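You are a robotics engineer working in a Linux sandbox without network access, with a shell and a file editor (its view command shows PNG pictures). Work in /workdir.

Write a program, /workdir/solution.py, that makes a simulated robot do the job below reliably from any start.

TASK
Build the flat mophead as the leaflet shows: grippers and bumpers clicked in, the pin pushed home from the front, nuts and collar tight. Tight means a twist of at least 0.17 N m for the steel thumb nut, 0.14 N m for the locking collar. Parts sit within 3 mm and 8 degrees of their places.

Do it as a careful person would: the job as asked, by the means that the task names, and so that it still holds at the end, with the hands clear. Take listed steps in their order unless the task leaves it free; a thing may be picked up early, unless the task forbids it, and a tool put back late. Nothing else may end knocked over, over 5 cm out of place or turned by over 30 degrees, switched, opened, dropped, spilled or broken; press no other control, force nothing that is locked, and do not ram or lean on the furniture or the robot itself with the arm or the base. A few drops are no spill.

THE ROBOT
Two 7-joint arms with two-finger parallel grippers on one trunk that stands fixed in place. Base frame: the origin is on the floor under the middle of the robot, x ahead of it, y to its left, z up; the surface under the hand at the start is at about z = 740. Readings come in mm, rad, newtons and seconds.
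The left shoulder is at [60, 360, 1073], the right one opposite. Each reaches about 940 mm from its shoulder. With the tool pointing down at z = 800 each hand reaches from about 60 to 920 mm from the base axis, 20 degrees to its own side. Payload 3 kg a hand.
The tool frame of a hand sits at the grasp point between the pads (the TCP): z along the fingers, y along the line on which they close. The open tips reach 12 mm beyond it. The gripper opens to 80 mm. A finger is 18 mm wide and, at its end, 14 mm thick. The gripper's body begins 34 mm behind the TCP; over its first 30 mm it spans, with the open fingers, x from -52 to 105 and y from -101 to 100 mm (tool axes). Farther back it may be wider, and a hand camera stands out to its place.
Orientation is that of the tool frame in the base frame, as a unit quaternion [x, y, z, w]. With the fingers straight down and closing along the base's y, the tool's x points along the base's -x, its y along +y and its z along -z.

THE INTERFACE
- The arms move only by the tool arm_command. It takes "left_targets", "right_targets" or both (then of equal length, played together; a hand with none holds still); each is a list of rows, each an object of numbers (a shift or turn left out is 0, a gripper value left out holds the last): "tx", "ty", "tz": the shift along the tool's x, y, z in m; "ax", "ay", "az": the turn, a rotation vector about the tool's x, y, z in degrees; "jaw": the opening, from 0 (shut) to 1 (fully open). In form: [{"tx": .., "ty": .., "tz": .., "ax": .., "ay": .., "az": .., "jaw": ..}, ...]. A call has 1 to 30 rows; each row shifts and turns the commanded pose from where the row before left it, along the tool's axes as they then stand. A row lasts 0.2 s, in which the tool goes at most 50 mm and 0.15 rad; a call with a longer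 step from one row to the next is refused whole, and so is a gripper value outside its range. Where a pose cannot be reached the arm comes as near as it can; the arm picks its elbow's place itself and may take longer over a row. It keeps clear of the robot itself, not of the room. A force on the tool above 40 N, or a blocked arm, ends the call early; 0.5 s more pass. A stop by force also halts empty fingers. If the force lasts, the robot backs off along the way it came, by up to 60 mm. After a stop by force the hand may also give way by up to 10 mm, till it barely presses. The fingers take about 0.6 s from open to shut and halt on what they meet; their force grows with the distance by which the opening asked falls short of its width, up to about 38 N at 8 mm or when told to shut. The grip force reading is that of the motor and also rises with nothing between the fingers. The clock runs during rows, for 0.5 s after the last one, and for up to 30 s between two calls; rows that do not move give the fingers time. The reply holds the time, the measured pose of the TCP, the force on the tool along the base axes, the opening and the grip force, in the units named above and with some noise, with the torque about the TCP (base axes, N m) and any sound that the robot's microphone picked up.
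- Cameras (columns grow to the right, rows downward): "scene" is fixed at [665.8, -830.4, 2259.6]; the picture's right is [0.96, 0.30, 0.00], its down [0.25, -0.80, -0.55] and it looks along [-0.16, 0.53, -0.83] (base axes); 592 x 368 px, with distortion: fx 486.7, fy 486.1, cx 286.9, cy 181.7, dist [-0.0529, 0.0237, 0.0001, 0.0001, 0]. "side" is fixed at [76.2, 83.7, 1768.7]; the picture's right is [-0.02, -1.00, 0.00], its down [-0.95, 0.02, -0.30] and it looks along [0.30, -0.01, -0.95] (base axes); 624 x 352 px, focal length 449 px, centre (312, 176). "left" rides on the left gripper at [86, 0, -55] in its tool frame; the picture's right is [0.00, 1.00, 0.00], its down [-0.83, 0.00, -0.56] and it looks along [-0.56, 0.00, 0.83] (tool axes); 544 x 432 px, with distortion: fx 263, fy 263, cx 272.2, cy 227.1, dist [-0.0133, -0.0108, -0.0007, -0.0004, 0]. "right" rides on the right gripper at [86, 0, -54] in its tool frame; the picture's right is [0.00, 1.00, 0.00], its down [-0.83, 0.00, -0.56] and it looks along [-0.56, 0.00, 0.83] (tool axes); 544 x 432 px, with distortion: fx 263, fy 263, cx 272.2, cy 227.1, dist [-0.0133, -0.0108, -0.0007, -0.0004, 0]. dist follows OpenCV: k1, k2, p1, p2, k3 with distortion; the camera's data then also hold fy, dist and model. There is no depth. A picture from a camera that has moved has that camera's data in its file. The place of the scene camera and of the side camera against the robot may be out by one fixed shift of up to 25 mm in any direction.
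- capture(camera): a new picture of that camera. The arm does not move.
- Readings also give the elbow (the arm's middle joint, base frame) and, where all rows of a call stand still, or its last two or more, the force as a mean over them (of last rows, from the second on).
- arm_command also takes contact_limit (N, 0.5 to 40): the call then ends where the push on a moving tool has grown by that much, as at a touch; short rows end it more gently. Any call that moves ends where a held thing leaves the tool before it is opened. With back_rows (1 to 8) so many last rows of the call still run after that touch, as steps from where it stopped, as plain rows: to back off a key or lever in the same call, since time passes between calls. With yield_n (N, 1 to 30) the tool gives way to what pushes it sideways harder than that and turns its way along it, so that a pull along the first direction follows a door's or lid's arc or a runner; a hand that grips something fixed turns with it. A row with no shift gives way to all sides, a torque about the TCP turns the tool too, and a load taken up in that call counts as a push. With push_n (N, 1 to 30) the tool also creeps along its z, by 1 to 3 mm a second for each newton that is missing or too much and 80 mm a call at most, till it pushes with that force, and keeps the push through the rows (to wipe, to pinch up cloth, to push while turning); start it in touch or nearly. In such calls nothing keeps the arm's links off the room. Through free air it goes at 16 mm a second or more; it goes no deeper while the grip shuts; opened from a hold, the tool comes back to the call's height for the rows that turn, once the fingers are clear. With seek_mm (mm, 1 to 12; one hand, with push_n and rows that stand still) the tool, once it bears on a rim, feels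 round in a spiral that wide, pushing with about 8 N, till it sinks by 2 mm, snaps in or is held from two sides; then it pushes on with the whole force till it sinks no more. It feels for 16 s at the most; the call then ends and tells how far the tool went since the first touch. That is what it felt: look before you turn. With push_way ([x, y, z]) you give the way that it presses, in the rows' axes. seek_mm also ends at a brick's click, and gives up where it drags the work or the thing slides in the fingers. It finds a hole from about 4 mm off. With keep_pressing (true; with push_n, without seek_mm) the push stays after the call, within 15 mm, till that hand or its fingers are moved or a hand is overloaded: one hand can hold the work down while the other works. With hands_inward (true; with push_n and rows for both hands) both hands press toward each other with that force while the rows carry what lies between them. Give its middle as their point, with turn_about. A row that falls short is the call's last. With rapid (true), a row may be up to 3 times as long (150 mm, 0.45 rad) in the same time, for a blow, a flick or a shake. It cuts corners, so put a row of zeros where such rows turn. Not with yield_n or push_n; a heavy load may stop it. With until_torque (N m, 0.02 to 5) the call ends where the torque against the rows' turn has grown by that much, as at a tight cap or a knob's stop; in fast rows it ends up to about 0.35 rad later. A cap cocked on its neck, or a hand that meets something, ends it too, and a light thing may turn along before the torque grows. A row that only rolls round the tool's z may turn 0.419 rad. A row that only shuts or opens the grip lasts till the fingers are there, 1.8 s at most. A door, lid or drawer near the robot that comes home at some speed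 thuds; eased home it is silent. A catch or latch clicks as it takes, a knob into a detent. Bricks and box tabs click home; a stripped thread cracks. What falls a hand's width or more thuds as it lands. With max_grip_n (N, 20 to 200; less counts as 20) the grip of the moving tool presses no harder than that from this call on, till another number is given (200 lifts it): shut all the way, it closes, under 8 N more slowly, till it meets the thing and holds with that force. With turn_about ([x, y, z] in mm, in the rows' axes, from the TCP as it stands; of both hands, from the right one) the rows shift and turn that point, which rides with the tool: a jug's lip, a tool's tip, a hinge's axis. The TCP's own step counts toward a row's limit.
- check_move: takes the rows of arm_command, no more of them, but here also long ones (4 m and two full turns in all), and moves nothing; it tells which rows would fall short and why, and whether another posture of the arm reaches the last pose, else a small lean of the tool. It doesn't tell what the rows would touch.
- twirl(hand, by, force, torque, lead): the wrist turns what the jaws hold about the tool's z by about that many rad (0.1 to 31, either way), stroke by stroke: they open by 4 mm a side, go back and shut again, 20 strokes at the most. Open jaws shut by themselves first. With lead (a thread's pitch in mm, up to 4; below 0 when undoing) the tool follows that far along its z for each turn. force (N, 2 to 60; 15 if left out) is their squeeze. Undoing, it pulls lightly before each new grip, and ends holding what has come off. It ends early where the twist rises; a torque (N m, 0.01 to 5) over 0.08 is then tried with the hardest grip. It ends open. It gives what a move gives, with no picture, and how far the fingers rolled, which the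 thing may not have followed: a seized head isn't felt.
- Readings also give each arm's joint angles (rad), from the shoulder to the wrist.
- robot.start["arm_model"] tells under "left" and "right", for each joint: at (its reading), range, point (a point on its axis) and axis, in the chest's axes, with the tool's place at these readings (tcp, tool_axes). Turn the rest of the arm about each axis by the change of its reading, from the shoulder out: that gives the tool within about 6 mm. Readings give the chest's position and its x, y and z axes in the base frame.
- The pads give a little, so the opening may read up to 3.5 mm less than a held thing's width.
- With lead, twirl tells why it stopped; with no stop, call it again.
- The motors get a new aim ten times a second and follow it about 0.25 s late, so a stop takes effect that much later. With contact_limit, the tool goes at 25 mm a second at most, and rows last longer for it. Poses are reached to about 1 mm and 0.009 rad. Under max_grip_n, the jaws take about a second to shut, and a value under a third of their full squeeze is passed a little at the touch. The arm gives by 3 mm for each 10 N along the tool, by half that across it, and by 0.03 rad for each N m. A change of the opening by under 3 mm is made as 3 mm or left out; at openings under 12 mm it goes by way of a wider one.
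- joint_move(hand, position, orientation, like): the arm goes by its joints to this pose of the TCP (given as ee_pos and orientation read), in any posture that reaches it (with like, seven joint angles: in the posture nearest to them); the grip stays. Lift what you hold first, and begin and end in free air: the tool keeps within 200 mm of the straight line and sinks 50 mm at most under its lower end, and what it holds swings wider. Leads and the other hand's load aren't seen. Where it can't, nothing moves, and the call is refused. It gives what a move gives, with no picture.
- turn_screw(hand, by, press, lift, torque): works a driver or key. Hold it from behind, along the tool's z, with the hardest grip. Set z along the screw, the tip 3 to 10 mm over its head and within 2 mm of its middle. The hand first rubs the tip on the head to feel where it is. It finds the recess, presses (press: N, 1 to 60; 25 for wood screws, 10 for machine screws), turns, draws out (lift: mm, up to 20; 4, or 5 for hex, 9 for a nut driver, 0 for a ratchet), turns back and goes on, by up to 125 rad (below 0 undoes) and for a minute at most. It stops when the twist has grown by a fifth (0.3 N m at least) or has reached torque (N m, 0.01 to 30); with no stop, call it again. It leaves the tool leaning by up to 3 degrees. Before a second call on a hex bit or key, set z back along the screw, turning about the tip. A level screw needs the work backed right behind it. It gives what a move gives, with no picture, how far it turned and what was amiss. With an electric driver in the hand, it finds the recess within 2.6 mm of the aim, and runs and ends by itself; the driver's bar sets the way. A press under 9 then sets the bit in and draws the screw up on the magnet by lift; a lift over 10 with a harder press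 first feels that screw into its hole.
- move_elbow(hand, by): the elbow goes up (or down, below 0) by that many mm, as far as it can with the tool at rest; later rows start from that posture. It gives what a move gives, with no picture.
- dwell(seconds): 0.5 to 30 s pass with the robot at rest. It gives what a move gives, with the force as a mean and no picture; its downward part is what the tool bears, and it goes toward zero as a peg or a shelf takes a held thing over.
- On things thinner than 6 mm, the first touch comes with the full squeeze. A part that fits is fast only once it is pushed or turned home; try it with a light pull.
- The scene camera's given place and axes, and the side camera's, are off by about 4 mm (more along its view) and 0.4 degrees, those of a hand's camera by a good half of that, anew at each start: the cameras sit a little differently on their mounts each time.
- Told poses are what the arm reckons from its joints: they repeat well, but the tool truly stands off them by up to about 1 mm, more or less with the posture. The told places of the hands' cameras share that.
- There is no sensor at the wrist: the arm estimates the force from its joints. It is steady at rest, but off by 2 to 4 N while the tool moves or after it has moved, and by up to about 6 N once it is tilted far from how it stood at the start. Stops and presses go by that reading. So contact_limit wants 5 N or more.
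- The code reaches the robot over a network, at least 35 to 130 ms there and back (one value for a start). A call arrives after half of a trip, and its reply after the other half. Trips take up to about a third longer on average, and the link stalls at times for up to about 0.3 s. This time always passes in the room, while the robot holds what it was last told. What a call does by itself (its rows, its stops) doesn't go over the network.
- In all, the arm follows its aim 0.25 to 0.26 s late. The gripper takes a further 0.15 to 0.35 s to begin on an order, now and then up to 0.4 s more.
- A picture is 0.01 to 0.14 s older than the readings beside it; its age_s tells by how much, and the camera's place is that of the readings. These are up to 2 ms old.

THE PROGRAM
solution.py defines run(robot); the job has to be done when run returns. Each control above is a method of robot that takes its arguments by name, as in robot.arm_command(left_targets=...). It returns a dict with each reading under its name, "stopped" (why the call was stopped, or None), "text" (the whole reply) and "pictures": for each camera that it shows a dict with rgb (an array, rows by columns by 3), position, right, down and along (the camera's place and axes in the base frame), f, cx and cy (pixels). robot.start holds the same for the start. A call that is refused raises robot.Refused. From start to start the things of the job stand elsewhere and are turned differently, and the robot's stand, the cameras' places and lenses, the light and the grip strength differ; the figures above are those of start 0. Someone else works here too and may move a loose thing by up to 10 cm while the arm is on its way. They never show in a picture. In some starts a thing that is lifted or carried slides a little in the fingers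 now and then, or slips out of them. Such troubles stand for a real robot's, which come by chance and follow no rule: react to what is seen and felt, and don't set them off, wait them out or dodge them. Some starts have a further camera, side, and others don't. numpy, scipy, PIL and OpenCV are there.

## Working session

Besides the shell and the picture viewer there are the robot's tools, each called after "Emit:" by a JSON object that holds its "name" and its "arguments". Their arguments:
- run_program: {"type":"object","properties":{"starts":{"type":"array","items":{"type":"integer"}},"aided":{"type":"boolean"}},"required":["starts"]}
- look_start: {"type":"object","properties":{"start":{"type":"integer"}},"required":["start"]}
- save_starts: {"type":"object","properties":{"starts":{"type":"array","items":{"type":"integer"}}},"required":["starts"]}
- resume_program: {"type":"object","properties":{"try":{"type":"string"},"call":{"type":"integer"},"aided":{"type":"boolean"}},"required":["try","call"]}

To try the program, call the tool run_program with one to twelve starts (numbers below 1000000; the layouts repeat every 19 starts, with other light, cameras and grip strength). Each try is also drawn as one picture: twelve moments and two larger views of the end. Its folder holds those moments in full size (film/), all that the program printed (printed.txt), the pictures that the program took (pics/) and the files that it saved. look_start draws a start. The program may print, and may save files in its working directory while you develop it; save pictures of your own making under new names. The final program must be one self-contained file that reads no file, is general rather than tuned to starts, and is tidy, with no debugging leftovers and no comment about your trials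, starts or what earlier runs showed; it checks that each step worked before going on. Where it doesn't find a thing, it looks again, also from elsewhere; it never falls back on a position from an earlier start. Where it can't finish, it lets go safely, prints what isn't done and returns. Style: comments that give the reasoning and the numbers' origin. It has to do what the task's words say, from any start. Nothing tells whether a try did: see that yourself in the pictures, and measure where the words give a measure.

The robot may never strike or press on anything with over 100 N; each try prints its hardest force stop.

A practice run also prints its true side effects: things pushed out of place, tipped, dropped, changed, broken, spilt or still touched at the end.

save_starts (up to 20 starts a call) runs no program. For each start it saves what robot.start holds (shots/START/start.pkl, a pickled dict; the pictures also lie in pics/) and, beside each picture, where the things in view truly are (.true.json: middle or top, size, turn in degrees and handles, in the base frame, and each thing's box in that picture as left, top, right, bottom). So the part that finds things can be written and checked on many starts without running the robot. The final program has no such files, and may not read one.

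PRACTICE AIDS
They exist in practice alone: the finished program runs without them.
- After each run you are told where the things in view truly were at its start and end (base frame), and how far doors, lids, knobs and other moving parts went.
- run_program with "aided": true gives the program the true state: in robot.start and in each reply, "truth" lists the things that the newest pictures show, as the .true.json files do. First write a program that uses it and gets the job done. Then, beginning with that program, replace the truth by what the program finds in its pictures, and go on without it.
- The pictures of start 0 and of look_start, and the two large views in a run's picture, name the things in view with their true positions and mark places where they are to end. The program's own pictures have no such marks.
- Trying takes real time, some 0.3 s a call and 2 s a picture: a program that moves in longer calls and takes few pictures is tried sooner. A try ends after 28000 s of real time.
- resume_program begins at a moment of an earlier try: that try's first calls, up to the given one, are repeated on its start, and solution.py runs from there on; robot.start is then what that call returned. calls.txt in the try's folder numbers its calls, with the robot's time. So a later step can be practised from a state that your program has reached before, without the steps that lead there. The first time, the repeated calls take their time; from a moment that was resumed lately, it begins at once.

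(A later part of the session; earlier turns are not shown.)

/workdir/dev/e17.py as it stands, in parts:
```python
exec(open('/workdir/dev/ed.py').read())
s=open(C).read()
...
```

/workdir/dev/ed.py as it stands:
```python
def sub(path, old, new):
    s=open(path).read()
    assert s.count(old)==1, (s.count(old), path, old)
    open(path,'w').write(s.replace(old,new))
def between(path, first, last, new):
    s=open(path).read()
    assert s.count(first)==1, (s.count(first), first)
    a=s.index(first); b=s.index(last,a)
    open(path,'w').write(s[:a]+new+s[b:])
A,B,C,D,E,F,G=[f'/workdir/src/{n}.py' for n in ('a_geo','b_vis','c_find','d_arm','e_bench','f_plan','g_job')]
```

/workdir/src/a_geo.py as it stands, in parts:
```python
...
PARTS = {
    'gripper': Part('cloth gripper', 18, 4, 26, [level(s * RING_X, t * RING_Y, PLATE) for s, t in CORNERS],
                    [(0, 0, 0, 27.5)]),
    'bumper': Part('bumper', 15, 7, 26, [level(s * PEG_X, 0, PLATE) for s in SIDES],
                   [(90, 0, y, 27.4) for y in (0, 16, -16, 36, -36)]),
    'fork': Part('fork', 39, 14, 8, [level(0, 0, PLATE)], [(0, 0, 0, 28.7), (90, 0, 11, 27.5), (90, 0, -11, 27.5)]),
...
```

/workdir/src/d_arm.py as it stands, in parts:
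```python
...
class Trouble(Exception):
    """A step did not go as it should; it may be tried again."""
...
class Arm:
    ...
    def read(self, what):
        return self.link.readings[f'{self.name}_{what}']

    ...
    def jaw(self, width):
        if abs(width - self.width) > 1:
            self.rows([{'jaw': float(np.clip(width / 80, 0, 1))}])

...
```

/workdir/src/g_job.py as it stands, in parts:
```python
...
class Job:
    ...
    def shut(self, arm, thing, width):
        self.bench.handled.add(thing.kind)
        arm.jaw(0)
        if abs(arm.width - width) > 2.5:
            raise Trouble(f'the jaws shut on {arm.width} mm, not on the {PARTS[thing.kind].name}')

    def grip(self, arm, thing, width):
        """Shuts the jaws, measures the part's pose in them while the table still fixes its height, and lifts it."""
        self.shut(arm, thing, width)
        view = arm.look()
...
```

```bash
cd /workdir; python3 - <<'E'
exec(open('dev/ed.py').read())
sub(G,'''        self.bench.handled.add(thing.kind)
        arm.jaw(0)
        if abs(arm.width - width) > 2.5:
            raise Trouble(f'the jaws shut on {arm.width} mm, not on the {PARTS[thing.kind].name}')
''','''        self.bench.handled.add(thing.kind)
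        opening = arm.width
        arm.jaw(0)
        met = arm.width
        if abs(met - width) > 2.5:
            arm.jaw(opening)    # the fingers went in freely at this opening, so they carry nothing off at it
            raise Trouble(f'the jaws shut on {met} mm, not on the {PARTS[thing.kind].name}')
''')
E
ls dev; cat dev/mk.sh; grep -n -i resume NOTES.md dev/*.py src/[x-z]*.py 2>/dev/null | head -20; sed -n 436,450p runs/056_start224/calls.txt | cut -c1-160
```

```text
ba.py
base0.py
base1.py
build.sh
c1.py
cases.pkl
crop.py
debug.py
e1.py
e10.py
e11.py
e12.py
e13.py
e14.py
e15.py
e16.py
e17.py
e2.py
e3.py
e4.py
e5.py
e6.py
e7.py
e8.py
e9.py
ed.py
f8.pkl
final.sh
fix8.pkl
lg.py
lib.py
mk.sh
mkfix.py
mont.py
pl.sh
plot.py
r1.py
r10.py
r11.py
r12.py
r13.py
r14.py
r15.py
r2.py
r3.py
r4.py
r5.py
r6.py
r7.py
r8.py
r9.py
see.py
sh.py
st.py
sv.py
t1.py
t2.py
t3.py
t4.py
t5.py
t6.py
t7.py
t8.py
t9.py
truth.py
u1.py
u2.py
u3.py
u4.py
u5.py
u6.py
u7.py
u8.py
unused.py
vis.py
w1.py
w2.py
w3.py
w4.py
w5.py
w6.py
w7.py
w8.py
x1.py
x_drop.py
x_drop2.py
y1.py
y2.py
y3.py
y4.py
y5.py
y6.py
y7.py
y8.py
y9.py
z1.py
z2.py
z3.py
z4.py
#!/bin/bash
# development build: sources + hooks (+ extra python lines given as arguments)
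cd /workdir; cat src/[a-g]_*.py dev/debug.py > solution.py; for l in "$@"; do echo "$l" >> solution.py; done; python3 -m py_compile solution.py
dev/debug.py:93:    if robot.start['time_s'] > 1 and RESUME_LIFT:
dev/debug.py:106:KEEP_RGB, BUILT, TIGHT, RESUME_LIFT = True, [], ['gripper', 'bumper', 'nut'], True
dev/e3.py:80:sub(D_, "KEEP_RGB, TRIES, BUILT, TIGHT, RESUME_LIFT = True, 3, [], [], True", "KEEP_RGB, BUILT, TIGHT, RESUME_LIFT = True, [], ['gripper', 'bumper', 'nut'], True")
436 734.9 s capture
437 737.4 s joint_move
438 737.5 s capture
439 739.7 s joint_move
440 773.9 s joint_move
441 775.5 s arm_command
442 775.6 s capture
443 776.8 s arm_command
444 776.9 s capture
445 778.0 s arm_command
446 780.1 s arm_command
447 781.3 s arm_command
448 782.8 s arm_command
449 783.8 s arm_command
450 788.1 s joint_move
```

```bash
cd /workdir; sed -n 70,110p dev/debug.py; cat dev/x_drop.py | head -30
```

```text
    p = _drag(self)
    log('PLAN drag', p and (p.thing.kind, round(p.cost, 1), p.arm.name, p.start @ p.grip, p.place.p - p.start.p))
    return p
Planner.dragging = _dragged
_follow = Job.follow_load
def _followed(self, arm, view):
    before = arm.inhand
    out = _follow(self, arm, view)
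    if arm.inhand is not before: print('slide', arm.load.kind, (arm.inhand @ before.inv).p, turn_of((arm.inhand @ before.inv).R))
    return out
Job.follow_load = _followed
_to_do = Job.to_do
def _listed(self):
    for k, item in enumerate(_to_do(self)):
        if k == 0: log('STEP', item[0])
        yield item
Job.to_do = _listed
_init = Job.__init__
def _inited(self, robot):
    _job[0] = self; _init(self, robot)
    self.bench.built = [(k, PARTS[k].seats[i]) for k, i in BUILT]
    self.bench.fast = [s for k, s in self.bench.built if k in TIGHT]
    self.pin_is_free = bool(BUILT)
    if robot.start['time_s'] > 1 and RESUME_LIFT:
        for arm in self.arms:
            if arm.pose.p[2] < 900: arm.line(arm.pose.at_height(940))
Job.__init__ = _inited
_run = run
def run(robot):
    t0 = time.process_time()
    try:
        _run(robot)
    except Exception:
        print(traceback.format_exc()[-900:])
    pickle.dump(_fits, open('fits.pkl', 'wb'))
    print('cpu', round(time.process_time() - t0), 'pics', _pics[0])
KEEP_RGB, BUILT, TIGHT, RESUME_LIFT = True, [], ['gripper', 'bumper', 'nut'], True

def _drop(job, thing, rng):
    P = job.planner
    plan = job.take(lambda: P.relay(thing) if thing.kind == 'pin' else P.mounting(thing))
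    arm, kind = plan.arm, thing.kind
    seat = PARTS[kind].seats[rng.integers(len(PARTS[kind].seats))]
    goal = (job.bench.frame.pose @ seat).p + (0, 0, PARTS[kind].entry + 45 + PARTS[kind].height)
    if kind == 'collar': goal[2] -= 60
    if kind == 'pin': goal[2] = 830
    start = arm.pose.at_height(max(arm.pose.p[2], TABLE + 65))
    for extra in (0, 30, 60, 100):
        a, b = start.raised(extra), Pose(goal + (0, 0, extra * 0.5), start.R)
        if arm.side * b.p[1] < -100: b.p[1] = -100 * arm.side
        way = [Pose(a.p + (b.p - a.p) * s, a.R) for s in np.linspace(0, 1, 12)]
        boxes = hand(arm.width) + [Box((-45, 45), (-20, 20), (0, PARTS[kind].height + 3))]
        if min(job.bench.rooms(w, boxes).min() for w in way) > 5: break
    arm.go(a)
    n = max(3, int(norm(b.p - a.p) / 32)); k = int(rng.uniform(0.3, 1.05) * n)
    rows = [as_row(a.to(Pose(a.p + (b.p - a.p) / n, a.R))) for _ in range(n)] + [dict(STILL) for _ in range(3)]
    rows[max(0, k - 2)]['jaw'] = (arm.width + 4) / 80
    arm.load = None
    arm.rows(rows)
    log('DROP', kind, 'row', k, 'of', n, 'from', a, 'to', b)
    arm.line(arm.pose.raised(60))

def run(robot):
    job = Job(robot); job.stand_clear()
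    rng = np.random.default_rng(int(abs(robot.start['pictures']['left']['rgb'].astype(int).sum()) % 100000))
    for r in range(7):
        try:
```

```bash
cd /workdir; dev/mk.sh "BUILT=[('gripper',i) for i in range(4)]+[('bumper',0),('bumper',1),('fork',0)]" "_td = Job.to_do
def _until(self):
    for name, step in _td(self):
        if 'thumb nut' in name: return
        yield name, step
Job.to_do = _until"; tail -8 solution.py
```

```text
KEEP_RGB, BUILT, TIGHT, RESUME_LIFT = True, [], ['gripper', 'bumper', 'nut'], True
BUILT=[('gripper',i) for i in range(4)]+[('bumper',0),('bumper',1),('fork',0)]
_td = Job.to_do
def _until(self):
    for name, step in _td(self):
        if 'thumb nut' in name: return
        yield name, step
Job.to_do = _until
```

Emit:
{"name": "resume_program", "arguments": {"try": "056_start224", "call": 409, "aided": true}}

```text
start 224: the program ran to its end; ended at 1346 s after 346 calls; force stops 0; side effects: none; picture: runs/057_start224/film.png
truly, at the start (base frame, mm): bare mop frame middle [649.0, 88.0, 766.0], turned -95.0 degrees; saddle clamp middle [726.0, 422.0, 748.0], turned -155.0 degrees; saddle clamp middle [579.0, -151.0, 748.0], turned -9.0 degrees; swivel fork middle [516.0, -24.0, 762.0], turned -60.0 degrees; pole socket middle [811.0, -142.0, 788.0], turned -15.0 degrees; pivot pin middle [511.0, 131.0, 751.0], turned -124.0 degrees; cloth gripper middle [705.0, 326.0, 747.0], turned -88.0 degrees; cloth gripper middle [520.0, 335.0, 747.0], turned 15.0 degrees; cloth gripper middle [615.0, 383.0, 747.0], turned 101.0 degrees; cloth gripper middle [749.0, 260.0, 747.0], turned 79.0 degrees; end bumper middle [802.0, 347.0, 748.0], turned -72.0 degrees; steel thumb nut middle [682.0, -144.0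, 747.0], turned 55.0 degrees; end bumper middle [759.0, -265.0, 748.0], turned -96.0 degrees; steel thumb nut middle [553.0, -282.0, 747.0], turned -2.0 degrees; locking collar middle [754.0, -55.0, 751.0], turned 55.0 degrees; socket stand middle [670.0, -230.0, 751.0], turned -90.0 degrees
truly, at the end (base frame, mm): bare mop frame middle [642.0, 86.0, 766.0], turned -95.0 degrees; saddle clamp middle [731.0, 172.0, 754.0], turned -165.0 degrees; saddle clamp middle [637.0, 35.0, 766.0], turned -95.0 degrees; swivel fork middle [642.0, 87.0, 772.0], turned -95.0 degrees; pole socket middle [811.0, -142.0, 788.0], turned -15.0 degrees; pivot pin middle [511.0, 131.0, 751.0], turned -124.0 degrees; cloth gripper middle [629.0, 212.0, 758.0], turned -93.0 degrees; cloth gripper middle [677.0, 208.0, 758.0], turned 9.0 degrees; cloth gripper middle [655.0, -39.0, 758.0], turned 162.0 degrees; cloth gripper middle [607.0, -35.0, 758.0], turned 27.0 degrees; end bumper middle [658.0, 262.0, 758.0], turned -95.0 degrees; steel thumb nut middle [682.0, -144.0, 747.0], turned 55.0 degrees; end bumper middle [626.0, -89.0, 758.0], turned -95.0 degrees; steel thumb nut middle [553.0, -282.0, 747.0], turned -2.0 degrees; locking collar middle [754.0, -55.0, 751.0], turned 55.0 degrees; pin rest middle [510.0, 131.0, 747.0], turned -124.0 degrees
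[55] Trouble in fitting clamp 2: the part was not found, or no hand can get at it.
[90] Trouble in fitting clamp 2: the part was not found, or no hand can get at it.
[118] Trouble in fitting clamp 2: the part was not found, or no hand can get at it.
[169] Trouble in fitting clamp 2: the clamp looks different each time.
[210] Trouble in fitting clamp 2: the part was not found, or no hand can get at it.
[248] Trouble in fitting clamp 2: the clamp is not where it was.
[285] Trouble in fitting clamp 2: the clamp is not where it was.
[343] Trouble in fitting clamp 2: the jaws shut on 0.0 mm, not on the clamp.
[346] Not done: fitting clamp 2.
[346] cpu 635 pics 136
```

```bash
cd /workdir; export OMP_NUM_THREADS=1; python3 dev/lg.py 57/224 0 350 '(PRINT|PLAN|SURVEY)' 900 | sed -e 's/leaf.*{[^}]*}//' | cut -c1-520; sed -n 25,242p src/e_bench.py
```

```text
30 SURVEY frame (641.4 85.2 740.0 -95.2 0.0)  [(socket (807.8 -140.7 740.0 -12.3 0.0)) (collar (751.6 -54.2 740.0 0.0 0.0)) (pin (503.3 134.0 750.2 -31.8 5.0)) (clamp (578.4 -149.8 740.0 -9.1 0.0)) (nut (552.7 -280.8 740.0 -0.0 0.0)) (nut (681.3 -142.0 740.0 0.0 0.0))] clutter [array([ 669. -226.]) array([736. 174.]) array([506. 124.]) array([519. 142.])]
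30 PLAN clamp (clamp (9.9) right grasp (578.4 -149.8 755.0 170.9 0.0) w 28.5 seat (51.5 0.0 17.5 -0.0 0.0) tool (636.7 33.9 772.5 84.8 0.0) tipped False (578.4 -149.8 740.0 -9.1 0.0))
55 PLAN clamp None
55 PLAN drag None
55 PRINT Trouble in fitting clamp 2: the part was not found or no hand can get at it.
90 SURVEY frame (640.6 84.7 740.0 -95.2 0.0)  [(socket (811.3 -139.8 740.0 165.4 0.0)) (collar (751.5 -55.0 740.0 0.0 0.0)) (pin (503.3 133.8 750.4 -32.4 4.3)) (nut (553.1 -280.9 740.0 0.0 0.0)) (nut (681.5 -142.2 740.0 0.0 0.0))] clutter [array([ 669. -225.]) array([736. 173.]) array([505. 123.]) array([517. 143.])]
90 PLAN clamp None
90 PLAN drag None
90 PRINT Trouble in fitting clamp 2: the part was not found or no hand can get at it.
118 SURVEY frame (640.9 84.3 740.0 -95.2 0.0)  [(socket (807.8 -141.3 740.0 -12.4 0.0)) (collar (751.7 -55.1 740.0 0.0 0.0)) (pin (503.3 133.5 750.9 -32.5 1.3)) (nut (552.3 -281.1 740.0 -0.0 0.0)) (nut (680.7 -142.5 740.0 0.0 0.0)) (clamp (600.6 -84.4 740.0 175.6 0.0))] clutter [array([ 669. -226.]) array([736. 173.]) array([517. 143.]) array([506. 124.])]
118 PLAN clamp None
118 PLAN drag None
118 PRINT Trouble in fitting clamp 2: the part was not found or no hand can get at it.
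148 SURVEY frame (640.9 84.8 740.0 -95.2 0.0)  [(socket (810.0 -139.9 740.0 -9.9 0.0)) (collar (753.5 -53.5 740.0 0.0 0.0)) (pin (503.3 133.8 749.9 -32.2 3.7)) (nut (553.4 -280.6 740.0 0.0 0.0)) (clamp (593.7 -43.9 763.9 -96.1 7.5)) (nut (681.1 -142.3 740.0 0.0 0.0))] clutter [array([ 670 -225.]) array([736. 174.]) array([506. 124.]) array([519. 141.])]
148 PLAN clamp (clamp (77.7) left grasp (592.2 -58.1 763.6 -96.1 3.6) w 28.5 seat None tool None tipped True (593.7 -43.9 763.9 -96.1 7.5))
154 PLAN clamp (clamp (39.2) right grasp (594.8 -61.7 766.5 81.3 3.7) w 28.5 seat None tool None tipped True (596.0 -45.8 748.0 81.3 3.7))
160 PLAN clamp (clamp (33.0) right grasp (595.2 -55.3 766.4 83.2 3.8) w 28.5 seat None tool None tipped True (594.1 -54.9 748.0 83.2 3.8))
165 PLAN clamp None
165 PLAN drag (clamp (16.7) right (599.6 -62.3 779.5 60.0 0.0) array([ 21.65 -12.5  0 ]))
169 PRINT Trouble in fitting clamp 2: the clamp looks different each time.
203 SURVEY frame (640.7 84.8 740.0 -95.2 0.0)  [(socket (807.8 -141.9 740.0 148.3 0.0)) (collar (752.4 -54.2 740.0 0.0 0.0)) (pin (502.3 134.7 751.0 -28.6 13.9)) (nut (553.0 -281.3 740.0 -0.0 0.0)) (nut (681.3 -142.7 740.0 0.0 0.0)) (clamp (855.3 249.3 752.5 81.3 7.3))] clutter [array([ 670 -226.]) array([736. 173.]) array([506. 123.]) array([516. 144.])]
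203 PLAN clamp (clamp (32.5) left grasp (853.0 251.4 766.4 -9.0 23.1) w 52.4 seat None tool None tipped True (855.3 249.3 752.5 81.3 7.3))
207 PLAN clamp (clamp (35.7) left grasp (858.1 250.9 770.3 0.7 19.4) w 52.4 seat None tool None tipped True (861.2 251.7 752.5 90.8 2.6))
210 PLAN clamp None
210 PLAN drag None
210 PRINT Trouble in fitting clamp 2: the part was not found or no hand can get at it.
244 SURVEY frame (640.7 84.6 740.0 -95.2 0.0)  [(socket (810.6 -139.7 740.0 -12.1 0.0)) (collar (751.7 -55.6 740.0 0.0 0.0)) (pin (503.2 133.4 749.8 -37.5 4.7)) (nut (553.5 -280.7 740.0 0.0 0.0)) (clamp (603.1 72.8 752.3 85.5 2.6)) (nut (681.2 -142.3 740.0 0.0 0.0))] clutter [array([ 669. -225.]) array([735. 173.]) array([505. 123.]) array([519. 140.])]
244 PLAN clamp (clamp (18.8) left grasp (603.7 72.6 766.7 175.5 2.6) w 52.4 seat None tool None tipped True (603.1 72.8 752.3 85.5 2.6))
248 PRINT Trouble in fitting clamp 2: the clamp is not where it was.
280 SURVEY frame (640.9 84.5 740.0 -95.2 0.0)  [(socket (808.2 -141.3 740.0 151.1 0.0)) (collar (751.5 -54.7 740.0 0.0 0.0)) (pin (502.1 133.6 751.1 -28.2 13.8)) (nut (552.8 -280.6 740.0 -0.0 0.0)) (nut (680.7 -142.3 740.0 0.0 0.0)) (clamp (868.9 265.2 768.3 124.8 85.2))] clutter [array([ 669. -225.]) array([737. 173.]) array([508. 122.]) array([517. 143.])]
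280 PLAN clamp (clamp (82.0) left grasp (861.5 275.0 793.2 -55.2 14.8) w 28.5 seat None tool None tipped True (868.9 265.2 768.3 124.8 85.2))
285 PRINT Trouble in fitting clamp 2: the clamp is not where it was.
319 SURVEY frame (640.6 84.7 740.0 -95.2 0.0)  [(socket (810.7 -140.0 740.0 -14.0 0.0)) (collar (751.4 -55.5 740.0 0.0 0.0)) (pin (503.2 133.9 750.1 -32.7 3.1)) (nut (553.2 -280.6 740.0 -0.0 0.0)) (nut (681.4 -142.1 740.0 0.0 0.0)) (clamp (848.5 287.5 791.6 -91.8 85.3))] clutter [array([ 668. -224.]) array([735. 174.]) array([505. 124.]) array([517. 143.])]
319 PLAN clamp (clamp (58.2) left grasp (847.9 279.3 794.3 -1.8 10.9) w 16.3 seat None tool None tipped True (848.5 287.5 791.6 -91.8 85.3))
325 PLAN clamp (clamp (61.3) left grasp (865.7 278.4 798.9 -6.5 21.4) w 16.3 seat None tool None tipped True (865.6 268.8 781.6 83.6 86.1))
329 PLAN clamp (clamp (62.0) left grasp (860.2 278.5 798.1 -8.9 9.9) w 16.3 seat None tool None tipped True (864.4 268.4 781.5 82.2 86.7))
334 PLAN clamp (clamp (73.8) left grasp (872.0 276.7 784.1 -12.4 29.7) w 16.3 seat None tool None tipped True (876.1 265.9 768.0 79.2 85.6))
343 PRINT Trouble in fitting clamp 2: the jaws shut on 0.0 mm not on the clamp.
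346 PRINT Not done: fitting clamp 2.
346 PRINT cpu 635 pics 136


def clutter(blob):
    """A patch that is no part. The tallest such thing, the socket's stand, is 22 mm high."""
    middle, size, yaw = cv2.minAreaRect(blob.astype(np.float32))
    return Thing('clutter', level(*middle, TABLE, yaw), [Box(*[(-s / 2, s / 2) for s in size], (0, 22))])


# The tones in the order of search, the parts that have them, and the least patch (mm2) that can be one.
TONED = (('black', ['socket'], 150), ('green', ['fork'], 400), ('yellow', ['bumper'], 400), ('blue', ['gripper'], 200),
         ('red', ['collar', 'pin'], 80), ('grey', ['clamp', 'nut'], 100))
# The share of edges, the likeness and the bore that a part must show. Colour alone tells the coloured
# ones; the grey ones have to be told from the socket's stand and the pin's rest.
PROOF = {'clamp': (0.65, 0.6, 0.5), 'nut': (0.6, 0.2, 0.6), 'pin': (0.52, 0.25, 0), 'other': (0.5, 0.55, 0)}


class Bench:
    def __init__(self):
        self.frame = None
        self.built = []         # (kind, seat) of each part that is on the frame
        self.fast = []          # the seats of those that are clicked in, screwed tight or pushed home
        self.loose = []
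        self.fixed = []         # the leaflet, and clutter
        self.top = None         # the table's front edge, and its right and left edge
        self.walls = {}
        self.holders = []       # the socket's stand and the pin's rest
        self.sought = set()     # the things that a hand has gone for
        self.counted = Counter(socket=1)    # how many parts of a kind have to be in sight; nothing hides the socket
        self.handled = set()    # the kinds that were taken up in the present step, and may have tumbled

    @property
    def things(self):
        return [self.frame] * bool(self.frame) + self.loose + self.fixed

    def assembly(self, without=None):
        """The frame with its parts. Only what is clicked in sits exactly enough to place the frame by."""
        return SHAPES['frame'] + [Placed(solid, seat, kind in ('gripper', 'bumper'))
                                  for kind, seat in self.built if seat is not without for solid in SHAPES[kind]]

    def open_seats(self, kind):
        return [seat for seat in PARTS[kind].seats if (kind, seat) not in self.built]

    def set_built(self, built):
        self.built = built
        self.frame = Thing('frame', self.frame.pose, self.assembly(), 2.5)

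    def strike_off(self, seat):
        self.set_built([entry for entry in self.built if entry[1] is not seat])

    def fit_built(self, views, kind, seat, slack, others=(), offsets=(Pose(),)):
        """The best fit of a part that sits on the frame, at one of the offsets from its seat."""
        others = [(self.assembly(seat), self.frame.pose), *others]
        return best_fit(fit_shape(views, SHAPES[kind], self.frame.pose @ seat @ offset, slack, others)
                        for offset in offsets)

    def fit_pin(self, views):
        """The pin in the fork, however far in it is."""
        offsets = [Pose((-out, 0, 0)) for out in range(0, 20, 4)]
        return self.fit_built(views, 'pin', PIN_SEAT, (3, 1, 1, 0, 0.3, 0.3), (), offsets)

    def socket_stands(self, views, others=()):
        return self.fit_built(views, 'socket', SOCKET_SEAT, (3, 3, 1, 1, 1, 1), others).share > 0.4

    def check_joint(self, views):
        """Till the pin is home it may stay in the fork or fall out, and without it the socket can topple."""
        if not self.open_seats('socket') and PIN_SEAT not in self.fast:
            self.strike_off(PIN_SEAT)
            if self.fit_pin(views).share > 0.4:
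                self.set_built(self.built + [('pin', PIN_SEAT)])
            elif not self.socket_stands(views):
                self.strike_off(SOCKET_SEAT)

    def survey(self, views, leniency=0.0):
        """Finds everything anew, from views that cover the table."""
        search = Search(views)
        if self.top is None:
            front, edges, darker = search.table_edges()
            self.top = front, edges[-1], edges[1]
            # Beyond a free edge the floor shows, darker by 0.8 or more; else a wall stands 30 mm off it.
            self.walls = {side: side * edges[side] + 25 for side in SIDES if darker[side] < 0.55}
        front, right, left = self.top
        within = (XS > front + 5)[:, None] & (YS > right + 5) & (YS < left - 8)

        edge = search.bar(search.plan(TONES[1:], 8) * within, 380, 90, np.arange(-180, 0, 2), True)[1]
        rough = edge @ level(0, 45, 0)
        near = search.near(rough.p) or views
        fit = fit_shape(near, self.assembly(), rough, (4, 4, 0, 0, 0, 1.5), (), (8, 5, 3, 2, 2))
        if fit.share < 0.5:
            raise Trouble('the frame is not in sight')
        self.frame = Thing('frame', level(*fit.pose.p[:2], TABLE, fit.pose.yaw), self.assembly(), 2.5)
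        self.check_joint(near)
        search.explain(self.frame.shape, self.frame.pose)

        foot = search.bar(search.plan(TONES[1:], 0) * within, 420, 16, np.arange(-120, -60, 1.5), False)[1]
        before, self.loose, self.fixed = self.loose, [], [Thing('leaflet', foot, pad=8)]
        search.explain(SHAPES['leaflet'], foot, 5)
        within &= (XS < foot.p[0] + 150)[:, None]

        # By its tone alone, a part that has tumbled may pass for one that stands.
        suspects = self.handled | {thing.kind for thing in before if thing.tipped}
        self.find_standing(search, within, set(PARTS) - suspects, leniency)
        for kind in filter(self.lost, PARTS):
            self.find_tumbled(search, within, kind, [thing for thing in before if thing.kind == kind], leniency)
        self.find_standing(search, within, suspects, leniency)
        self.counted |= self.count()
        # What is left over is clutter, but for the shade inside the collar and the floor that shows at the edges.
        within &= (XS > front + 25)[:, None] & (YS > right + 25) & (YS < left - 25)
        collars = [thing.pose.p[:2] for thing in self.loose if thing.kind == 'collar']
        self.fixed += [clutter(blob) for blob in search.blobs(TONES[1:-1], within, 100)
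                       if all(norm(blob.mean(0) - middle) > 15 for middle in collars)]
        self.holders = self.holders or self.fixed[1:]

    def count(self):
        return Counter([kind for kind, _ in self.built] + [thing.kind for thing in self.loose])

    def missing(self, kind):
        return self.count()[kind] < len(PARTS[kind].seats)

    def expect(self, kind):
        """One more part of a kind than is built in must lie somewhere, if only on its side."""
        self.counted |= {kind: 1 + sum(built == kind for built, _ in self.built)}

    def lost(self, kind):
        return self.count()[kind] < self.counted[kind]

    def find_standing(self, search, within, wanted, leniency):
        for tone, kinds, least in TONED:
            # A second round takes apart what lay in one patch.
            for _ in range(2):
                blobs = search.blobs([tone], within, least)
                self.match_blobs(search, blobs, [kind for kind in kinds if kind in wanted], leniency)

    def match_blobs(self, search, blobs, kinds, leniency):
        found = []
        for k, blob in enumerate(blobs):
            for kind in filter(self.missing, kinds):
                fit, likeness = search.identify(kind, blob, rests_of(kind))
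                bore = bore_shows(search.near(fit.pose.p) or search.views, kind, fit.pose)
                shown = np.array([fit.share, likeness, bore])
                if (shown >= np.array(PROOF.get(kind, PROOF['other'])) - leniency).all():
                    found.append((shown.sum(), k, kind, fit.pose))
        taken = set()
        for _, k, kind, pose in sorted(found, key=lambda entry: -entry[0]):
            if k not in taken and self.missing(kind):
                taken.add(k)
                self.add_loose(search, kind, pose)

    def find_tumbled(self, search, within, kind, before, leniency):
        """Looks where such parts were before, and wherever their tone shows."""
        # By their edges alone, the stand and the rest pass for a clamp or a nut.
        holders = self.holders * (kind in ('clamp', 'nut'))
        hunt, finds, middles = Hunt(search.views, kind, self.frame, self.loose + self.fixed + holders), [], []
        for merit, middle, pose in hunt.find([(*thing.middle[:2], TABLE) for thing in before] + hunt.spots(within)):
            spot = [(*middle[:2], TABLE + 10)]
            merit -= 0.17 * any(thing.shape[0].distance(thing.pose.inv(spot)) < 4 for thing in holders)
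            # So do some spots on the frame; what a hand has gone for in vain comes later.
            in_vain = sum(thing.tipped and norm(thing.middle - middle) < 20 for thing in self.sought)
            finds += [(merit - 0.15 * in_vain, middle, pose)] * int(merit > 0.64 - leniency)
        for _, middle, pose in sorted(finds, key=lambda find: -find[0]):
            if self.lost(kind) and all(norm(middle - other) > 22 for other in middles):
                middles.append(middle)
                self.add_loose(search, kind, true_way_up(hunt.near(middle), kind, pose))

    def add_loose(self, search, kind, pose):
        self.loose.append(Thing(kind, settled(kind, pose)))
        search.explain(SHAPES[kind], pose)

    def clutter_at(self, spot):
        return [thing for thing in self.fixed if thing.kind == 'clutter' and norm((thing.pose.p - spot)[:2]) < 45]

    def hiding(self, but=None):
        """What may stand in a line of sight."""
        return [(thing.shape, thing.pose) for thing in [self.frame] + self.loose if thing is not but]

    def check_unmoved(self, view):
        """Someone else works here: each coloured part in plain view of an empty hand must be where it was."""
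        for thing in self.loose:
            points = thing.cloud[thing.tones != 'hole']
            seen = view.shows(points, self.hiding(thing))
            far = norm((points[0] - view.camera.p)[:2]) > 260
            if thing.kind in ('nut', 'clamp', 'pin') or seen.mean() < 0.7 or far:
                continue
            column, row = view.project(points[seen]).round().astype(int).T
            if (view.map('tones')[row, column] == TONES.index(thing.shape[0].tone)).mean() < 0.3:
                raise Trouble(f'a {PARTS[thing.kind].name} is no longer where it was')

    def rooms(self, tool, boxes, skip=(), enough=30.0):
        """How far boxes in a tool's axes stay from each wall and each thing, up to enough."""
        corners = tool(np.vstack([box.corners for box in boxes]))
        rooms = [wall - (side * corners[:, 1]).max() for side, wall in self.walls.items()]
        lo, hi, back = corners.min(0) - enough, corners.max(0) + enough, tool.inv
        for thing in self.things:
            points = back(thing.cloud[((thing.cloud > lo) & (thing.cloud < hi)).all(1)])
            near = len(points) and thing not in skip
            rooms.append(min(box.distance(points).min() for box in boxes) - thing.pad if near else enough)
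        return np.array(rooms + [enough])

    def arm_room(self, arm, joints):
        """How far wrist and forearm stay from the walls, from what is tall and from the other hand, parked.
        They are taken as balls; the forearm's flat side stands out by 130 mm along the wrist's axis."""
        tool, pivots, axes = arm.forward(joints)
        wrist, elbow = pivots[5], pivots[3]
        balls = np.array([tool((0, 0, -135)), tool((0, 0, -200)), wrist, (wrist + elbow) / 2, elbow,
                          wrist + 70 * axes[5], wrist - 70 * axes[5]])
        radii = np.array([60, 60, 65, 75, 115, 60, 60])
        rooms = [wall - (side * balls[:, 1] + radii).max() for side, wall in self.walls.items()]
        other = arm.parked(HAND_CORNERS) * (1, -1, 1) + (0, 35 * arm.side, 0)
        tall = np.vstack([other] + [thing.cloud[thing.cloud[:, 2] > TABLE + 60] for thing in self.things])
        return min(rooms + [(np.linalg.norm(tall[:, None] - balls, axis=2) - radii).min()])

    def free_spots(self, near, room, skip=()):
        """Places on the table with so much room round them, the nearest first."""
        front, right, left = self.top
        behind = self.fixed[0].pose.p[0] if self.fixed else 700
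        spots = mesh(np.arange(front + 60, behind - 40, 25), np.arange(right + 60, left - 60, 25))
        taken = np.vstack([thing.cloud[::2, :2] for thing in self.things if thing not in skip])
        spots = [spot for spot in spots if np.linalg.norm(taken - spot, axis=1).min() > room]
        return sorted(spots, key=lambda spot: norm(spot - near[:2]))
```

```bash
cd /workdir; dev/mk.sh "BUILT=[('gripper',i) for i in range(4)]+[('bumper',0),('bumper',1),('fork',0)]" "_td = Job.to_do
def _until(self):
    for name, step in _td(self):
        if 'thumb nut' in name: return
        yield name, step
Job.to_do = _until
_sv2 = Bench.survey
def _sv3(self, *a):
    _sv2(self, *a)
    self.holders = [t for t in self.holders if norm(t.pose.p[:2] - (736, 174)) > 20]
Bench.survey = _sv3"; tail -3 solution.py
```

```text
    _sv2(self, *a)
    self.holders = [t for t in self.holders if norm(t.pose.p[:2] - (736, 174)) > 20]
Bench.survey = _sv3
```

Emit:
{"name": "resume_program", "arguments": {"try": "056_start224", "call": 409, "aided": true}}

```text
start 224: the program ran to its end; ended at 1565 s after 451 calls; force stops 0; side effects: head rest tipped; picture: runs/058_start224/film.png
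truly, at the start (base frame, mm): bare mop frame middle [649.0, 88.0, 766.0], turned -95.0 degrees; saddle clamp middle [726.0, 422.0, 748.0], turned -155.0 degrees; saddle clamp middle [579.0, -151.0, 748.0], turned -9.0 degrees; swivel fork middle [516.0, -24.0, 762.0], turned -60.0 degrees; pole socket middle [811.0, -142.0, 788.0], turned -15.0 degrees; pivot pin middle [511.0, 131.0, 751.0], turned -124.0 degrees; cloth gripper middle [705.0, 326.0, 747.0], turned -88.0 degrees; cloth gripper middle [520.0, 335.0, 747.0], turned 15.0 degrees; cloth gripper middle [615.0, 383.0, 747.0], turned 101.0 degrees; cloth gripper middle [749.0, 260.0, 747.0], turned 79.0 degrees; end bumper middle [802.0, 347.0, 748.0], turned -72.0 degrees; steel thumb nut middle [682.0, -144.0, 747.0], turned 55.0 degrees; end bumper middle [759.0, -265.0, 748.0], turned -96.0 degrees; steel thumb nut middle [553.0, -282.0, 747.0], turned -2.0 degrees; locking collar middle [754.0, -55.0, 751.0], turned 55.0 degrees; socket stand middle [670.0, -230.0, 751.0], turned -90.0 degrees
truly, at the end (base frame, mm): bare mop frame middle [637.0, 75.0, 766.0], turned -95.0 degrees; saddle clamp middle [642.0, 126.0, 766.0], turned 85.0 degrees; saddle clamp middle [633.0, 23.0, 766.0], turned -95.0 degrees; swivel fork middle [637.0, 74.0, 772.0], turned -95.0 degrees; pole socket middle [811.0, -142.0, 788.0], turned -15.0 degrees; pivot pin middle [541.0, -9.0, 747.0], turned -116.0 degrees; cloth gripper middle [624.0, 200.0, 758.0], turned -93.0 degrees; cloth gripper middle [672.0, 196.0, 758.0], turned 9.0 degrees; cloth gripper middle [651.0, -51.0, 758.0], turned 163.0 degrees; cloth gripper middle [603.0, -47.0, 758.0], turned 27.0 degrees; end bumper middle [653.0, 250.0, 758.0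], turned -95.0 degrees; steel thumb nut middle [682.0, -144.0, 747.0], turned 55.0 degrees; end bumper middle [622.0, -101.0, 758.0], turned -95.0 degrees; steel thumb nut middle [553.0, -282.0, 747.0], turned -2.0 degrees; locking collar middle [754.0, -55.0, 751.0], turned 55.0 degrees; socket stand middle [670.0, -230.0, 751.0], turned -90.0 degrees
[49] slide clamp [ 4.54 -0.07 -1.1 ] [ 0.22 -1.84  0.72]
[51] slide clamp [-0.49 -0.09 -0.72] [ 0.13 -2.33  0.21]
[59] slide clamp [ 2.18 -0.07 -1.17] [ 0.22  1.92 -0.06]
[67] slide clamp [-0.48  0.01  0.26] [0.2  1.49 0.28]
[73] Trouble in fitting clamp 1: the clamp does not go in.
[121] Trouble in fitting clamp 1: the jaws shut on 9.5 mm, not on the clamp.
[168] slide clamp [-0.11 -0.18 -1.81] [-0.28 -1.13  0.05]
[170] slide clamp [ 1.51  0.01 -1.26] [-0.19  2.22  0.09]
[178] slide clamp [-7.94 -0.03  4.61] [ 0.17  2.33 -0.2 ]
[186] slide clamp [ 1.21  0.01 -1.71] [ 0.07 -1.2   0.1 ]
[192] Trouble in fitting clamp 1: the clamp does not go in.
[260] slide clamp [-3.08 -0.18  0.12] [ 0.27 -1.57 -0.31]
[268] slide clamp [ 2.46 -0.34 -4.34] [0.16 1.49 0.34]
[282] Trouble in fitting clamp 1: the clamp does not go in.
[451] The mophead is built.
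[451] cpu 403 pics 137
```

```bash
cd /workdir; export OMP_NUM_THREADS=1; python3 dev/lg.py 58/224 0 451 '(PRINT|PLAN|lower|shut|set_down|lay|heard)' 200 | cut -c1-200 | head -110
```

```text
30 PLAN clamp (clamp (5.0) left grasp (509.5 130.3 755.0 -33.6 0.0) w 28.5 seat (-51.5 0.0 17.5 180.0 0.0) tool (646.1 136.6 772.5 -95.2 0.0) tipped False (509.5 130.3 740.0 146.4 0.0))
35 PLAN clamp (clamp (6.8) left grasp (503.2 136.2 755.0 -34.3 0.0) w 28.5 seat (-51.5 0.0 17.5 180.0 0.0) tool (646.1 136.6 772.5 -95.2 0.0) tipped False (503.2 136.2 740.0 145.7 0.0))
43 shut L 1 (503.5 135.4 754.9 -33.9 0.1) F[ 0.9 -0.1 3.8] w30.8
49 PRINT slide clamp [ 4.54 -0.07 -1.1 ] [ 0.22 -1.84 0.72]
51 PRINT slide clamp [-0.49 -0.09 -0.72] [ 0.13 -2.33 0.21]
52 lower L 3 (648.6 134.2 809.5 -94.2 3.9) F[0.2 0.7 3.7] w30.8
53 lower L 28 {cl: 5} (648.4 134.2 807.0 -94.4 4.0) F[-0.7 -0.2 2.2] w30.8 STOP4 touch
54 lower L 8 {push_n: 8} (648.9 134.1 806.9 -94.4 4.0) F[-2.1 0.5 7.6] w30.8
55 lower L 1 (648.8 134.1 807.0 -94.4 4.2) F[-0.8 -0.1 2.1] w30.8
56 lower L 8 {push_n: 8 seek_mm: 4} (645.1 131.3 801.1 -94.7 4.4) F[2.6 1.1 8.4] w30.8 went: [-4.0 -2.6 -5.3]
59 PRINT slide clamp [ 2.18 -0.07 -1.17] [ 0.22 1.92 -0.06]
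60 lower L 4 (647.9 131.0 807.5 -94.5 2.4) F[0.1 3.3 2.6] w30.8
61 lower L 28 {cl: 5} (647.9 130.9 802.0 -94.5 2.4) F[0.6 1.3 1.3] w30.8 STOP6 touch
62 lower L 8 {push_n: 8} (648.1 130.6 801.9 -94.5 2.4) F[-1. 3.6 7.4] w30.8
63 lower L 1 (648.1 130.6 801.9 -94.5 2.4) F[-0.2 3.7 4.2] w30.8
64 lower L 8 {push_n: 8 seek_mm: 4} (648.8 127.8 801.4 -90.7 2.3) F[ 0.9 -1. 7.3] w30.8 went: [0.6 -2.9 -0.7]
67 PRINT slide clamp [-0.48 0.01 0.26] [0.2 1.49 0.28]
68 lower L 4 (645.4 125.6 809.5 -94.1 1.2) F[-0.5 -1.8 6.5] w30.8
69 lower L 29 {cl: 5} (644.2 126.0 804.6 -94.0 1.1) F[-1.4 -1.2 2.2] w30.8 STOP6 touch
70 lower L 8 {push_n: 8} (644.6 125.3 804.6 -94.0 1.3) F[-1.1 0.4 7.4] w30.8
71 lower L 1 (644.5 125.3 804.7 -94.0 1.1) F[-1.2 -0.5 2.2] w30.8
72 lower L 8 {push_n: 8 seek_mm: 4} (644.2 125.5 802.5 -95.9 1.9) F[-0.7 -1.9 8.7] w30.8 went: [-0.3 0.4 -1.9]
73 PRINT Trouble in fitting clamp 1: the clamp does not go in.
76 set_down L 30 {cl: 6} (518.1 214.1 752.7 -59.1 1.0) F[-0.2 -1.2 0.9] w30.8 STOP28 touch
77 let_go L 1 (516.9 214.1 753.1 -59.1 1.2) F[ 0.1 -1.6 1.1] w40.9
111 PLAN clamp (clamp (57.7) left grasp (730.1 169.9 756.2 -165.0 0.6) w 16.3 seat None tool None tipped True (732.3 161.8 754.3 -147.1 89.4))
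120 shut L 1 (733.4 171.8 757.3 -165.5 2.4) F[ 0.5 -0.7 5. ] w9.5
121 shut L 1 (732.7 171.9 756.8 -165.4 2.3) F[-0.6 0.6 4.3] w27.7
121 PRINT Trouble in fitting clamp 1: the jaws shut on 9.5 mm not on the clamp.
154 PLAN clamp (clamp (5.1) left grasp (521.2 205.6 755.0 -60.2 0.0) w 28.5 seat (-51.5 0.0 17.5 180.0 0.0) tool (640.7 124.1 772.5 -95.0 0.0) tipped False (521.2 205.6 740.0 119.8 0.0))
162 shut L 1 (521.4 207.4 755.2 -58.8 0.1) F[ 0.3 -0.7 1. ] w30.8
168 PRINT slide clamp [-0.11 -0.18 -1.81] [-0.28 -1.13 0.05]
170 PRINT slide clamp [ 1.51 0.01 -1.26] [-0.19 2.22 0.09]
171 lower L 4 (643.1 124.1 806.6 -94.6 0.7) F[-1.1 -0.1 2.9] w30.8
172 lower L 28 {cl: 5} (643.4 124.0 805.2 -94.7 1.3) F[-0.9 -0.8 1.9] w30.8 STOP4 touch
173 lower L 8 {push_n: 8} (643.6 123.6 805.0 -94.8 1.1) F[-0.8 -0.2 7.4] w30.8
174 lower L 1 (643.7 123.6 805.1 -94.8 1.3) F[-1. -1.3 2.4] w30.8
175 lower L 8 {push_n: 8 seek_mm: 4} (647.1 125.8 802.2 -94.0 1.1) F[-1. -0.3 7.1] w30.8 went: [3.8 2.0 -2.9]
178 PRINT slide clamp [-7.94 -0.03 4.61] [ 0.17 2.33 -0.2 ]
179 lower L 4 (643.6 132.4 810.7 -95.0 3.3) F[-0.2 -0.6 0 ] w30.8
180 lower L 28 {cl: 5} (643.7 132.4 803.9 -95.0 3.3) F[ 0.5 -0.8 1.1] w30.8 STOP7 touch
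181 lower L 8 {push_n: 8} (644.2 131.9 803.3 -95.0 3.3) F[ 0.6 -1.7 7.4] w30.8
182 lower L 1 (644.1 132.1 803.4 -95.1 3.3) F[-0.5 -1.3 4.4] w30.8
183 lower L 8 {push_n: 8 seek_mm: 4} (640.7 131.3 803.3 -95.2 3.4) F[-1.1 -6.5 10 ] w30.8 went: [-3.3 -0.6 -0.3]
186 PRINT slide clamp [ 1.21 0.01 -1.71] [ 0.07 -1.2 0.1 ]
187 lower L 4 (644.4 131.3 808.4 -94.7 2.5) F[-1.3 -1.2 0.4] w30.8
188 lower L 28 {cl: 5} (644.2 131.1 803.4 -94.7 2.5) F[-1. -0.8 1.5] w30.8 STOP6 touch
189 lower L 8 {push_n: 8} (644.4 130.6 803.3 -95.1 2.3) F[ 0.2 -1.8 7.3] w30.8
190 lower L 1 (644.4 130.9 803.3 -95.1 2.2) F[-0.8 -2.3 4.7] w30.8
191 lower L 8 {push_n: 8 seek_mm: 4} (640.8 128.9 803.0 -94.7 2.5) F[ 0.5 -4. 9.3] w30.8 went: [-3.5 -2.1 -0.5]
192 PRINT Trouble in fitting clamp 1: the clamp does not go in.
196 set_down L 30 {cl: 6} (533.4 294.6 758.1 -29.4 2.5) F[-0.9 -1.3 0.8] w30.8 STOP26 touch
197 let_go L 1 (533.4 294.6 758.0 -29.4 2.5) F[-0.7 -1.4 0.8] w40.9
232 PLAN clamp (clamp (6.4) left grasp (533.7 293.8 755.0 -28.2 0.0) w 28.5 seat (-51.5 0.0 17.5 180.0 0.0) tool (641.0 124.7 772.5 -95.0 0.0) tipped False (533.7 293.8 740.0 151.8 0.0))
238 PLAN clamp (clamp (5.9) left grasp (526.3 298.8 755.0 -30.6 0.0) w 28.5 seat (51.5 0.0 17.5 -0.0 0.0) tool (632.0 22.1 772.5 -95.0 0.0) tipped False (526.3 298.8 740.0 -30.6 0.0))
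240 PLAN clamp (clamp (5.4) left grasp (527.8 298.6 755.0 -29.7 0.0) w 28.5 seat (-51.5 0.0 17.5 180.0 0.0) tool (641.0 124.7 772.5 -95.0 0.0) tipped False (527.8 298.6 740.0 150.3 0.0))
245 PLAN clamp (clamp (5.3) left grasp (526.8 299.1 755.0 -31.0 0.0) w 28.5 seat (51.5 0.0 17.5 -0.0 0.0) tool (632.0 22.1 772.5 -95.0 0.0) tipped False (526.8 299.1 740.0 -31.0 0.0))
252 shut L 1 (526.0 299.9 754.9 -29.5 0.2) F[ 0.4 -0.7 2.4] w30.8
260 PRINT slide clamp [-3.08 -0.18 0.12] [ 0.27 -1.57 -0.31]
261 lower L 3 (631.9 25.5 809.2 -94.6 1.4) F[-1.7 0.3 2.5] w30.8
262 lower L 28 {cl: 5} (632.2 25.6 806.2 -94.6 1.2) F[-1.4 -0.5 2.2] w30.8 STOP5 touch
263 lower L 8 {push_n: 8} (633.1 25.8 805.8 -94.6 1.0) F[-2.8 0.4 7.5] w30.8
264 lower L 1 (631.7 25.9 806.2 -94.6 1.1) F[-1.3 -0.4 1.3] w30.8
265 lower L 8 {push_n: 8 seek_mm: 4} (629.2 21.8 802.1 -94.6 1.1) F[0.7 1.5 7.6] w30.8 went: [-3.0 -3.7 -3.5]
268 PRINT slide clamp [ 2.46 -0.34 -4.34] [0.16 1.49 0.34]
269 lower L 5 (632.4 23.4 804.5 -94.0 0.2) F[-1.9 -0.9 2.3] w30.8
270 lower L 27 {cl: 5} (632.6 23.7 801.8 -94.1 0.2) F[-1.5 0.1 1.9] w30.8 STOP4 touch
271 lower L 8 {push_n: 8} (633.2 23.6 801.5 -94.1 0.4) F[-2.4 1.1 7.1] w30.8
272 lower L 1 (633.3 23.7 801.5 -94.1 0.3) F[-1.9 0.4 3.6] w30.8
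273 lower L 8 {push_n: 8 seek_mm: 4} (631.3 24.1 801.4 -94.6 0.4) F[-0.2 -1.6 7.6] w30.8 went: [-1.8 0.3 -0.1]
277 lower L 3 (632.8 23.5 804.3 -94.1 0.2) F[-1.5 -0.9 1.4] w30.8
278 lower L 27 {cl: 5} (632.7 23.4 801.8 -94.1 0.2) F[-1.3 -0.2 1.9] w30.8 STOP4 touch
279 lower L 8 {push_n: 8} (633.6 23.5 801.5 -94.1 0.3) F[-2.1 1.2 7.2] w30.8
280 lower L 1 (632.8 23.7 801.4 -94.1 0.3) F[-0.1 0.4 4. ] w30.8
281 lower L 8 {push_n: 8 seek_mm: 4} (630.0 23.6 801.3 -94.0 0.5) F[-0.8 1.8 9.1] w30.8 went: [-3.1 0.0 -0.1]
282 PRINT Trouble in fitting clamp 1: the clamp does not go in.
283 set_down L 27 {cl: 6} (628.6 22.2 801.7 -94.0 0.5) F[-0.4 -1.5 2.5] w30.8 STOP4 touch
284 let_go L 1 (628.6 22.2 801.7 -94.0 0.5) F[-0.5 -1.6 2.5] w40.9
317 PLAN clamp (clamp (49.0) left grasp (727.7 174.7 754.4 -174.6 0.0) w 28.5 seat None tool None tipped True (727.7 174.7 756.8 -174.6 0.0))
326 shut L 1 (729.5 176.1 753.5 -175.3 0.3) F[-2. 0.8 2.5] w28.6
339 shut R 1 (519.8 -11.7 979.7 90.2 89.9) F[ 1.4 -1.8 -0.8] w52.4
345 try_routes R J (512.2 -82.0 814.7 120.1 0.1) F[ 0.6 -2.1 -0.7] w52.4
346 try_routes R 1 {cl: 12} (512.3 -83.3 814.6 120.1 0.1) F[ 1.1 -0.8 -0.5] w52.4
347 FIT sight_load held (512.5 -85.0 814.7 120.1 0.2) 0.79 n 187 d [ 0.32 0.07 -0.19 -0.07 0.13 -0.11]
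347 FIT sight_load held (512.6 -85.0 814.7 120.1 0.2) 0.79 n 187 d [ 0.32 0.06 -0.19 -0.06 0.14 -0.11]
348 lay R 14 {cl: 8} (512.6 -83.0 761.0 119.6 0.1) F[ 0.3 0.6 -0.2] w52.4
349 lay R 7 {cl: 5} (513.0 -82.4 755.5 120.0 0.1) F[-0.1 -0.1 -1.2] w52.4 STOP7 touch
350 let_go R 1 (512.5 -82.7 755.5 120.1 0.1) F[ 0.1 -0.4 -1.5] w62.4
385 PLAN clamp (clamp (5.6) left grasp (512.4 -80.7 755.0 -150.1 0.0) w 28.5 seat (-51.5 0.0 17.5 180.0 0.0) tool (640.9 124.2 772.5 -95.0 0.0) tipped False (512.4 -80.7 740.0 29.9 0.0))
394 shut L 1 (513.0 -83.2 755.1 -150.6 0.4) F[-0.2 -0.1 0.1] w28.6
402 lower L 3 (642.0 125.3 808.8 -94.6 0.5) F[-1.7 0.4 1.5] w28.6
403 lower L 27 {cl: 5} (642.2 125.0 772.6 -94.6 0.4) F[-1. -0.1 1.2] w28.6 STOP27 touch
406 PLAN clamp (clamp (4.3) right grasp (578.1 -149.3 755.0 81.0 0.0) w 52.4 seat None tool (512.5 -132.5 755.0 90.0 0.0) tipped False (578.1 -149.3 740.0 171.0 0.0))
411 PLAN clamp (clamp (4.3) right grasp (577.7 -152.8 755.0 81.0 0.0) w 52.4 seat None tool (562.5 -182.5 755.0 90.0 0.0) tipped False (577.7 -152.8 740.0 -9.0 0.0))
419 shut R 1 (579.0 -152.8 754.7 80.8 0.3) F[ 2.6 -1.9 -0.1] w52.4
422 try_routes R J (563.0 -183.9 814.9 89.8 0.2) F[ 2. -1.6 -2.4] w52.4
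423 FIT sight_load held (562.6 -184.8 814.4 89.7 0.4) 0.99 n 186 d [-0.33 -0.04 0.21 0.1 -0.22 0.06]
423 FIT sight_load held (562.6 -184.8 814.4 89.7 0.4) 0.99 n 186 d [-0.34 -0.04 0.21 0.08 -0.21 0.05]
424 lay R 14 {cl: 8} (562.5 -183.4 760.6 89.8 0.2) F[ 1.5 -1. 0.3] w52.4
425 lay R 7 {cl: 5} (562.9 -184.3 754.9 89.8 0.2) F[ 1.3 -1.1 1.2] w52.4 STOP6 touch
426 let_go R 1 (562.9 -184.3 754.9 89.8 0.2) F[ 1.3 -1.1 1. ] w62.4
427 PLAN clamp (clamp (23.6) right grasp (562.7 -183.0 755.0 180.0 0.0) w 28.5 seat (51.5 0.0 17.5 -0.0 0.0) tool (633.4 23.2 772.5 84.8 0.0) tipped False (562.7 -183.0 740.0 -0.0 0.0))
435 shut R 1 (563.6 -184.3 755.7 179.5 0.1) F[0.5 0 0.8] w28.6
443 lower R 3 (633.0 21.2 810.0 85.1 0.1) F[ 0.7 -1.1 0.3] w28.6
444 lower R 28 {cl: 5} (632.6 21.6 773.1 84.6 0.2) F[ 1.3 -0.3 0.3] w28.6 STOP28 touch
451 PRINT The mophead is built.
451 PRINT cpu 403 pics 137
```

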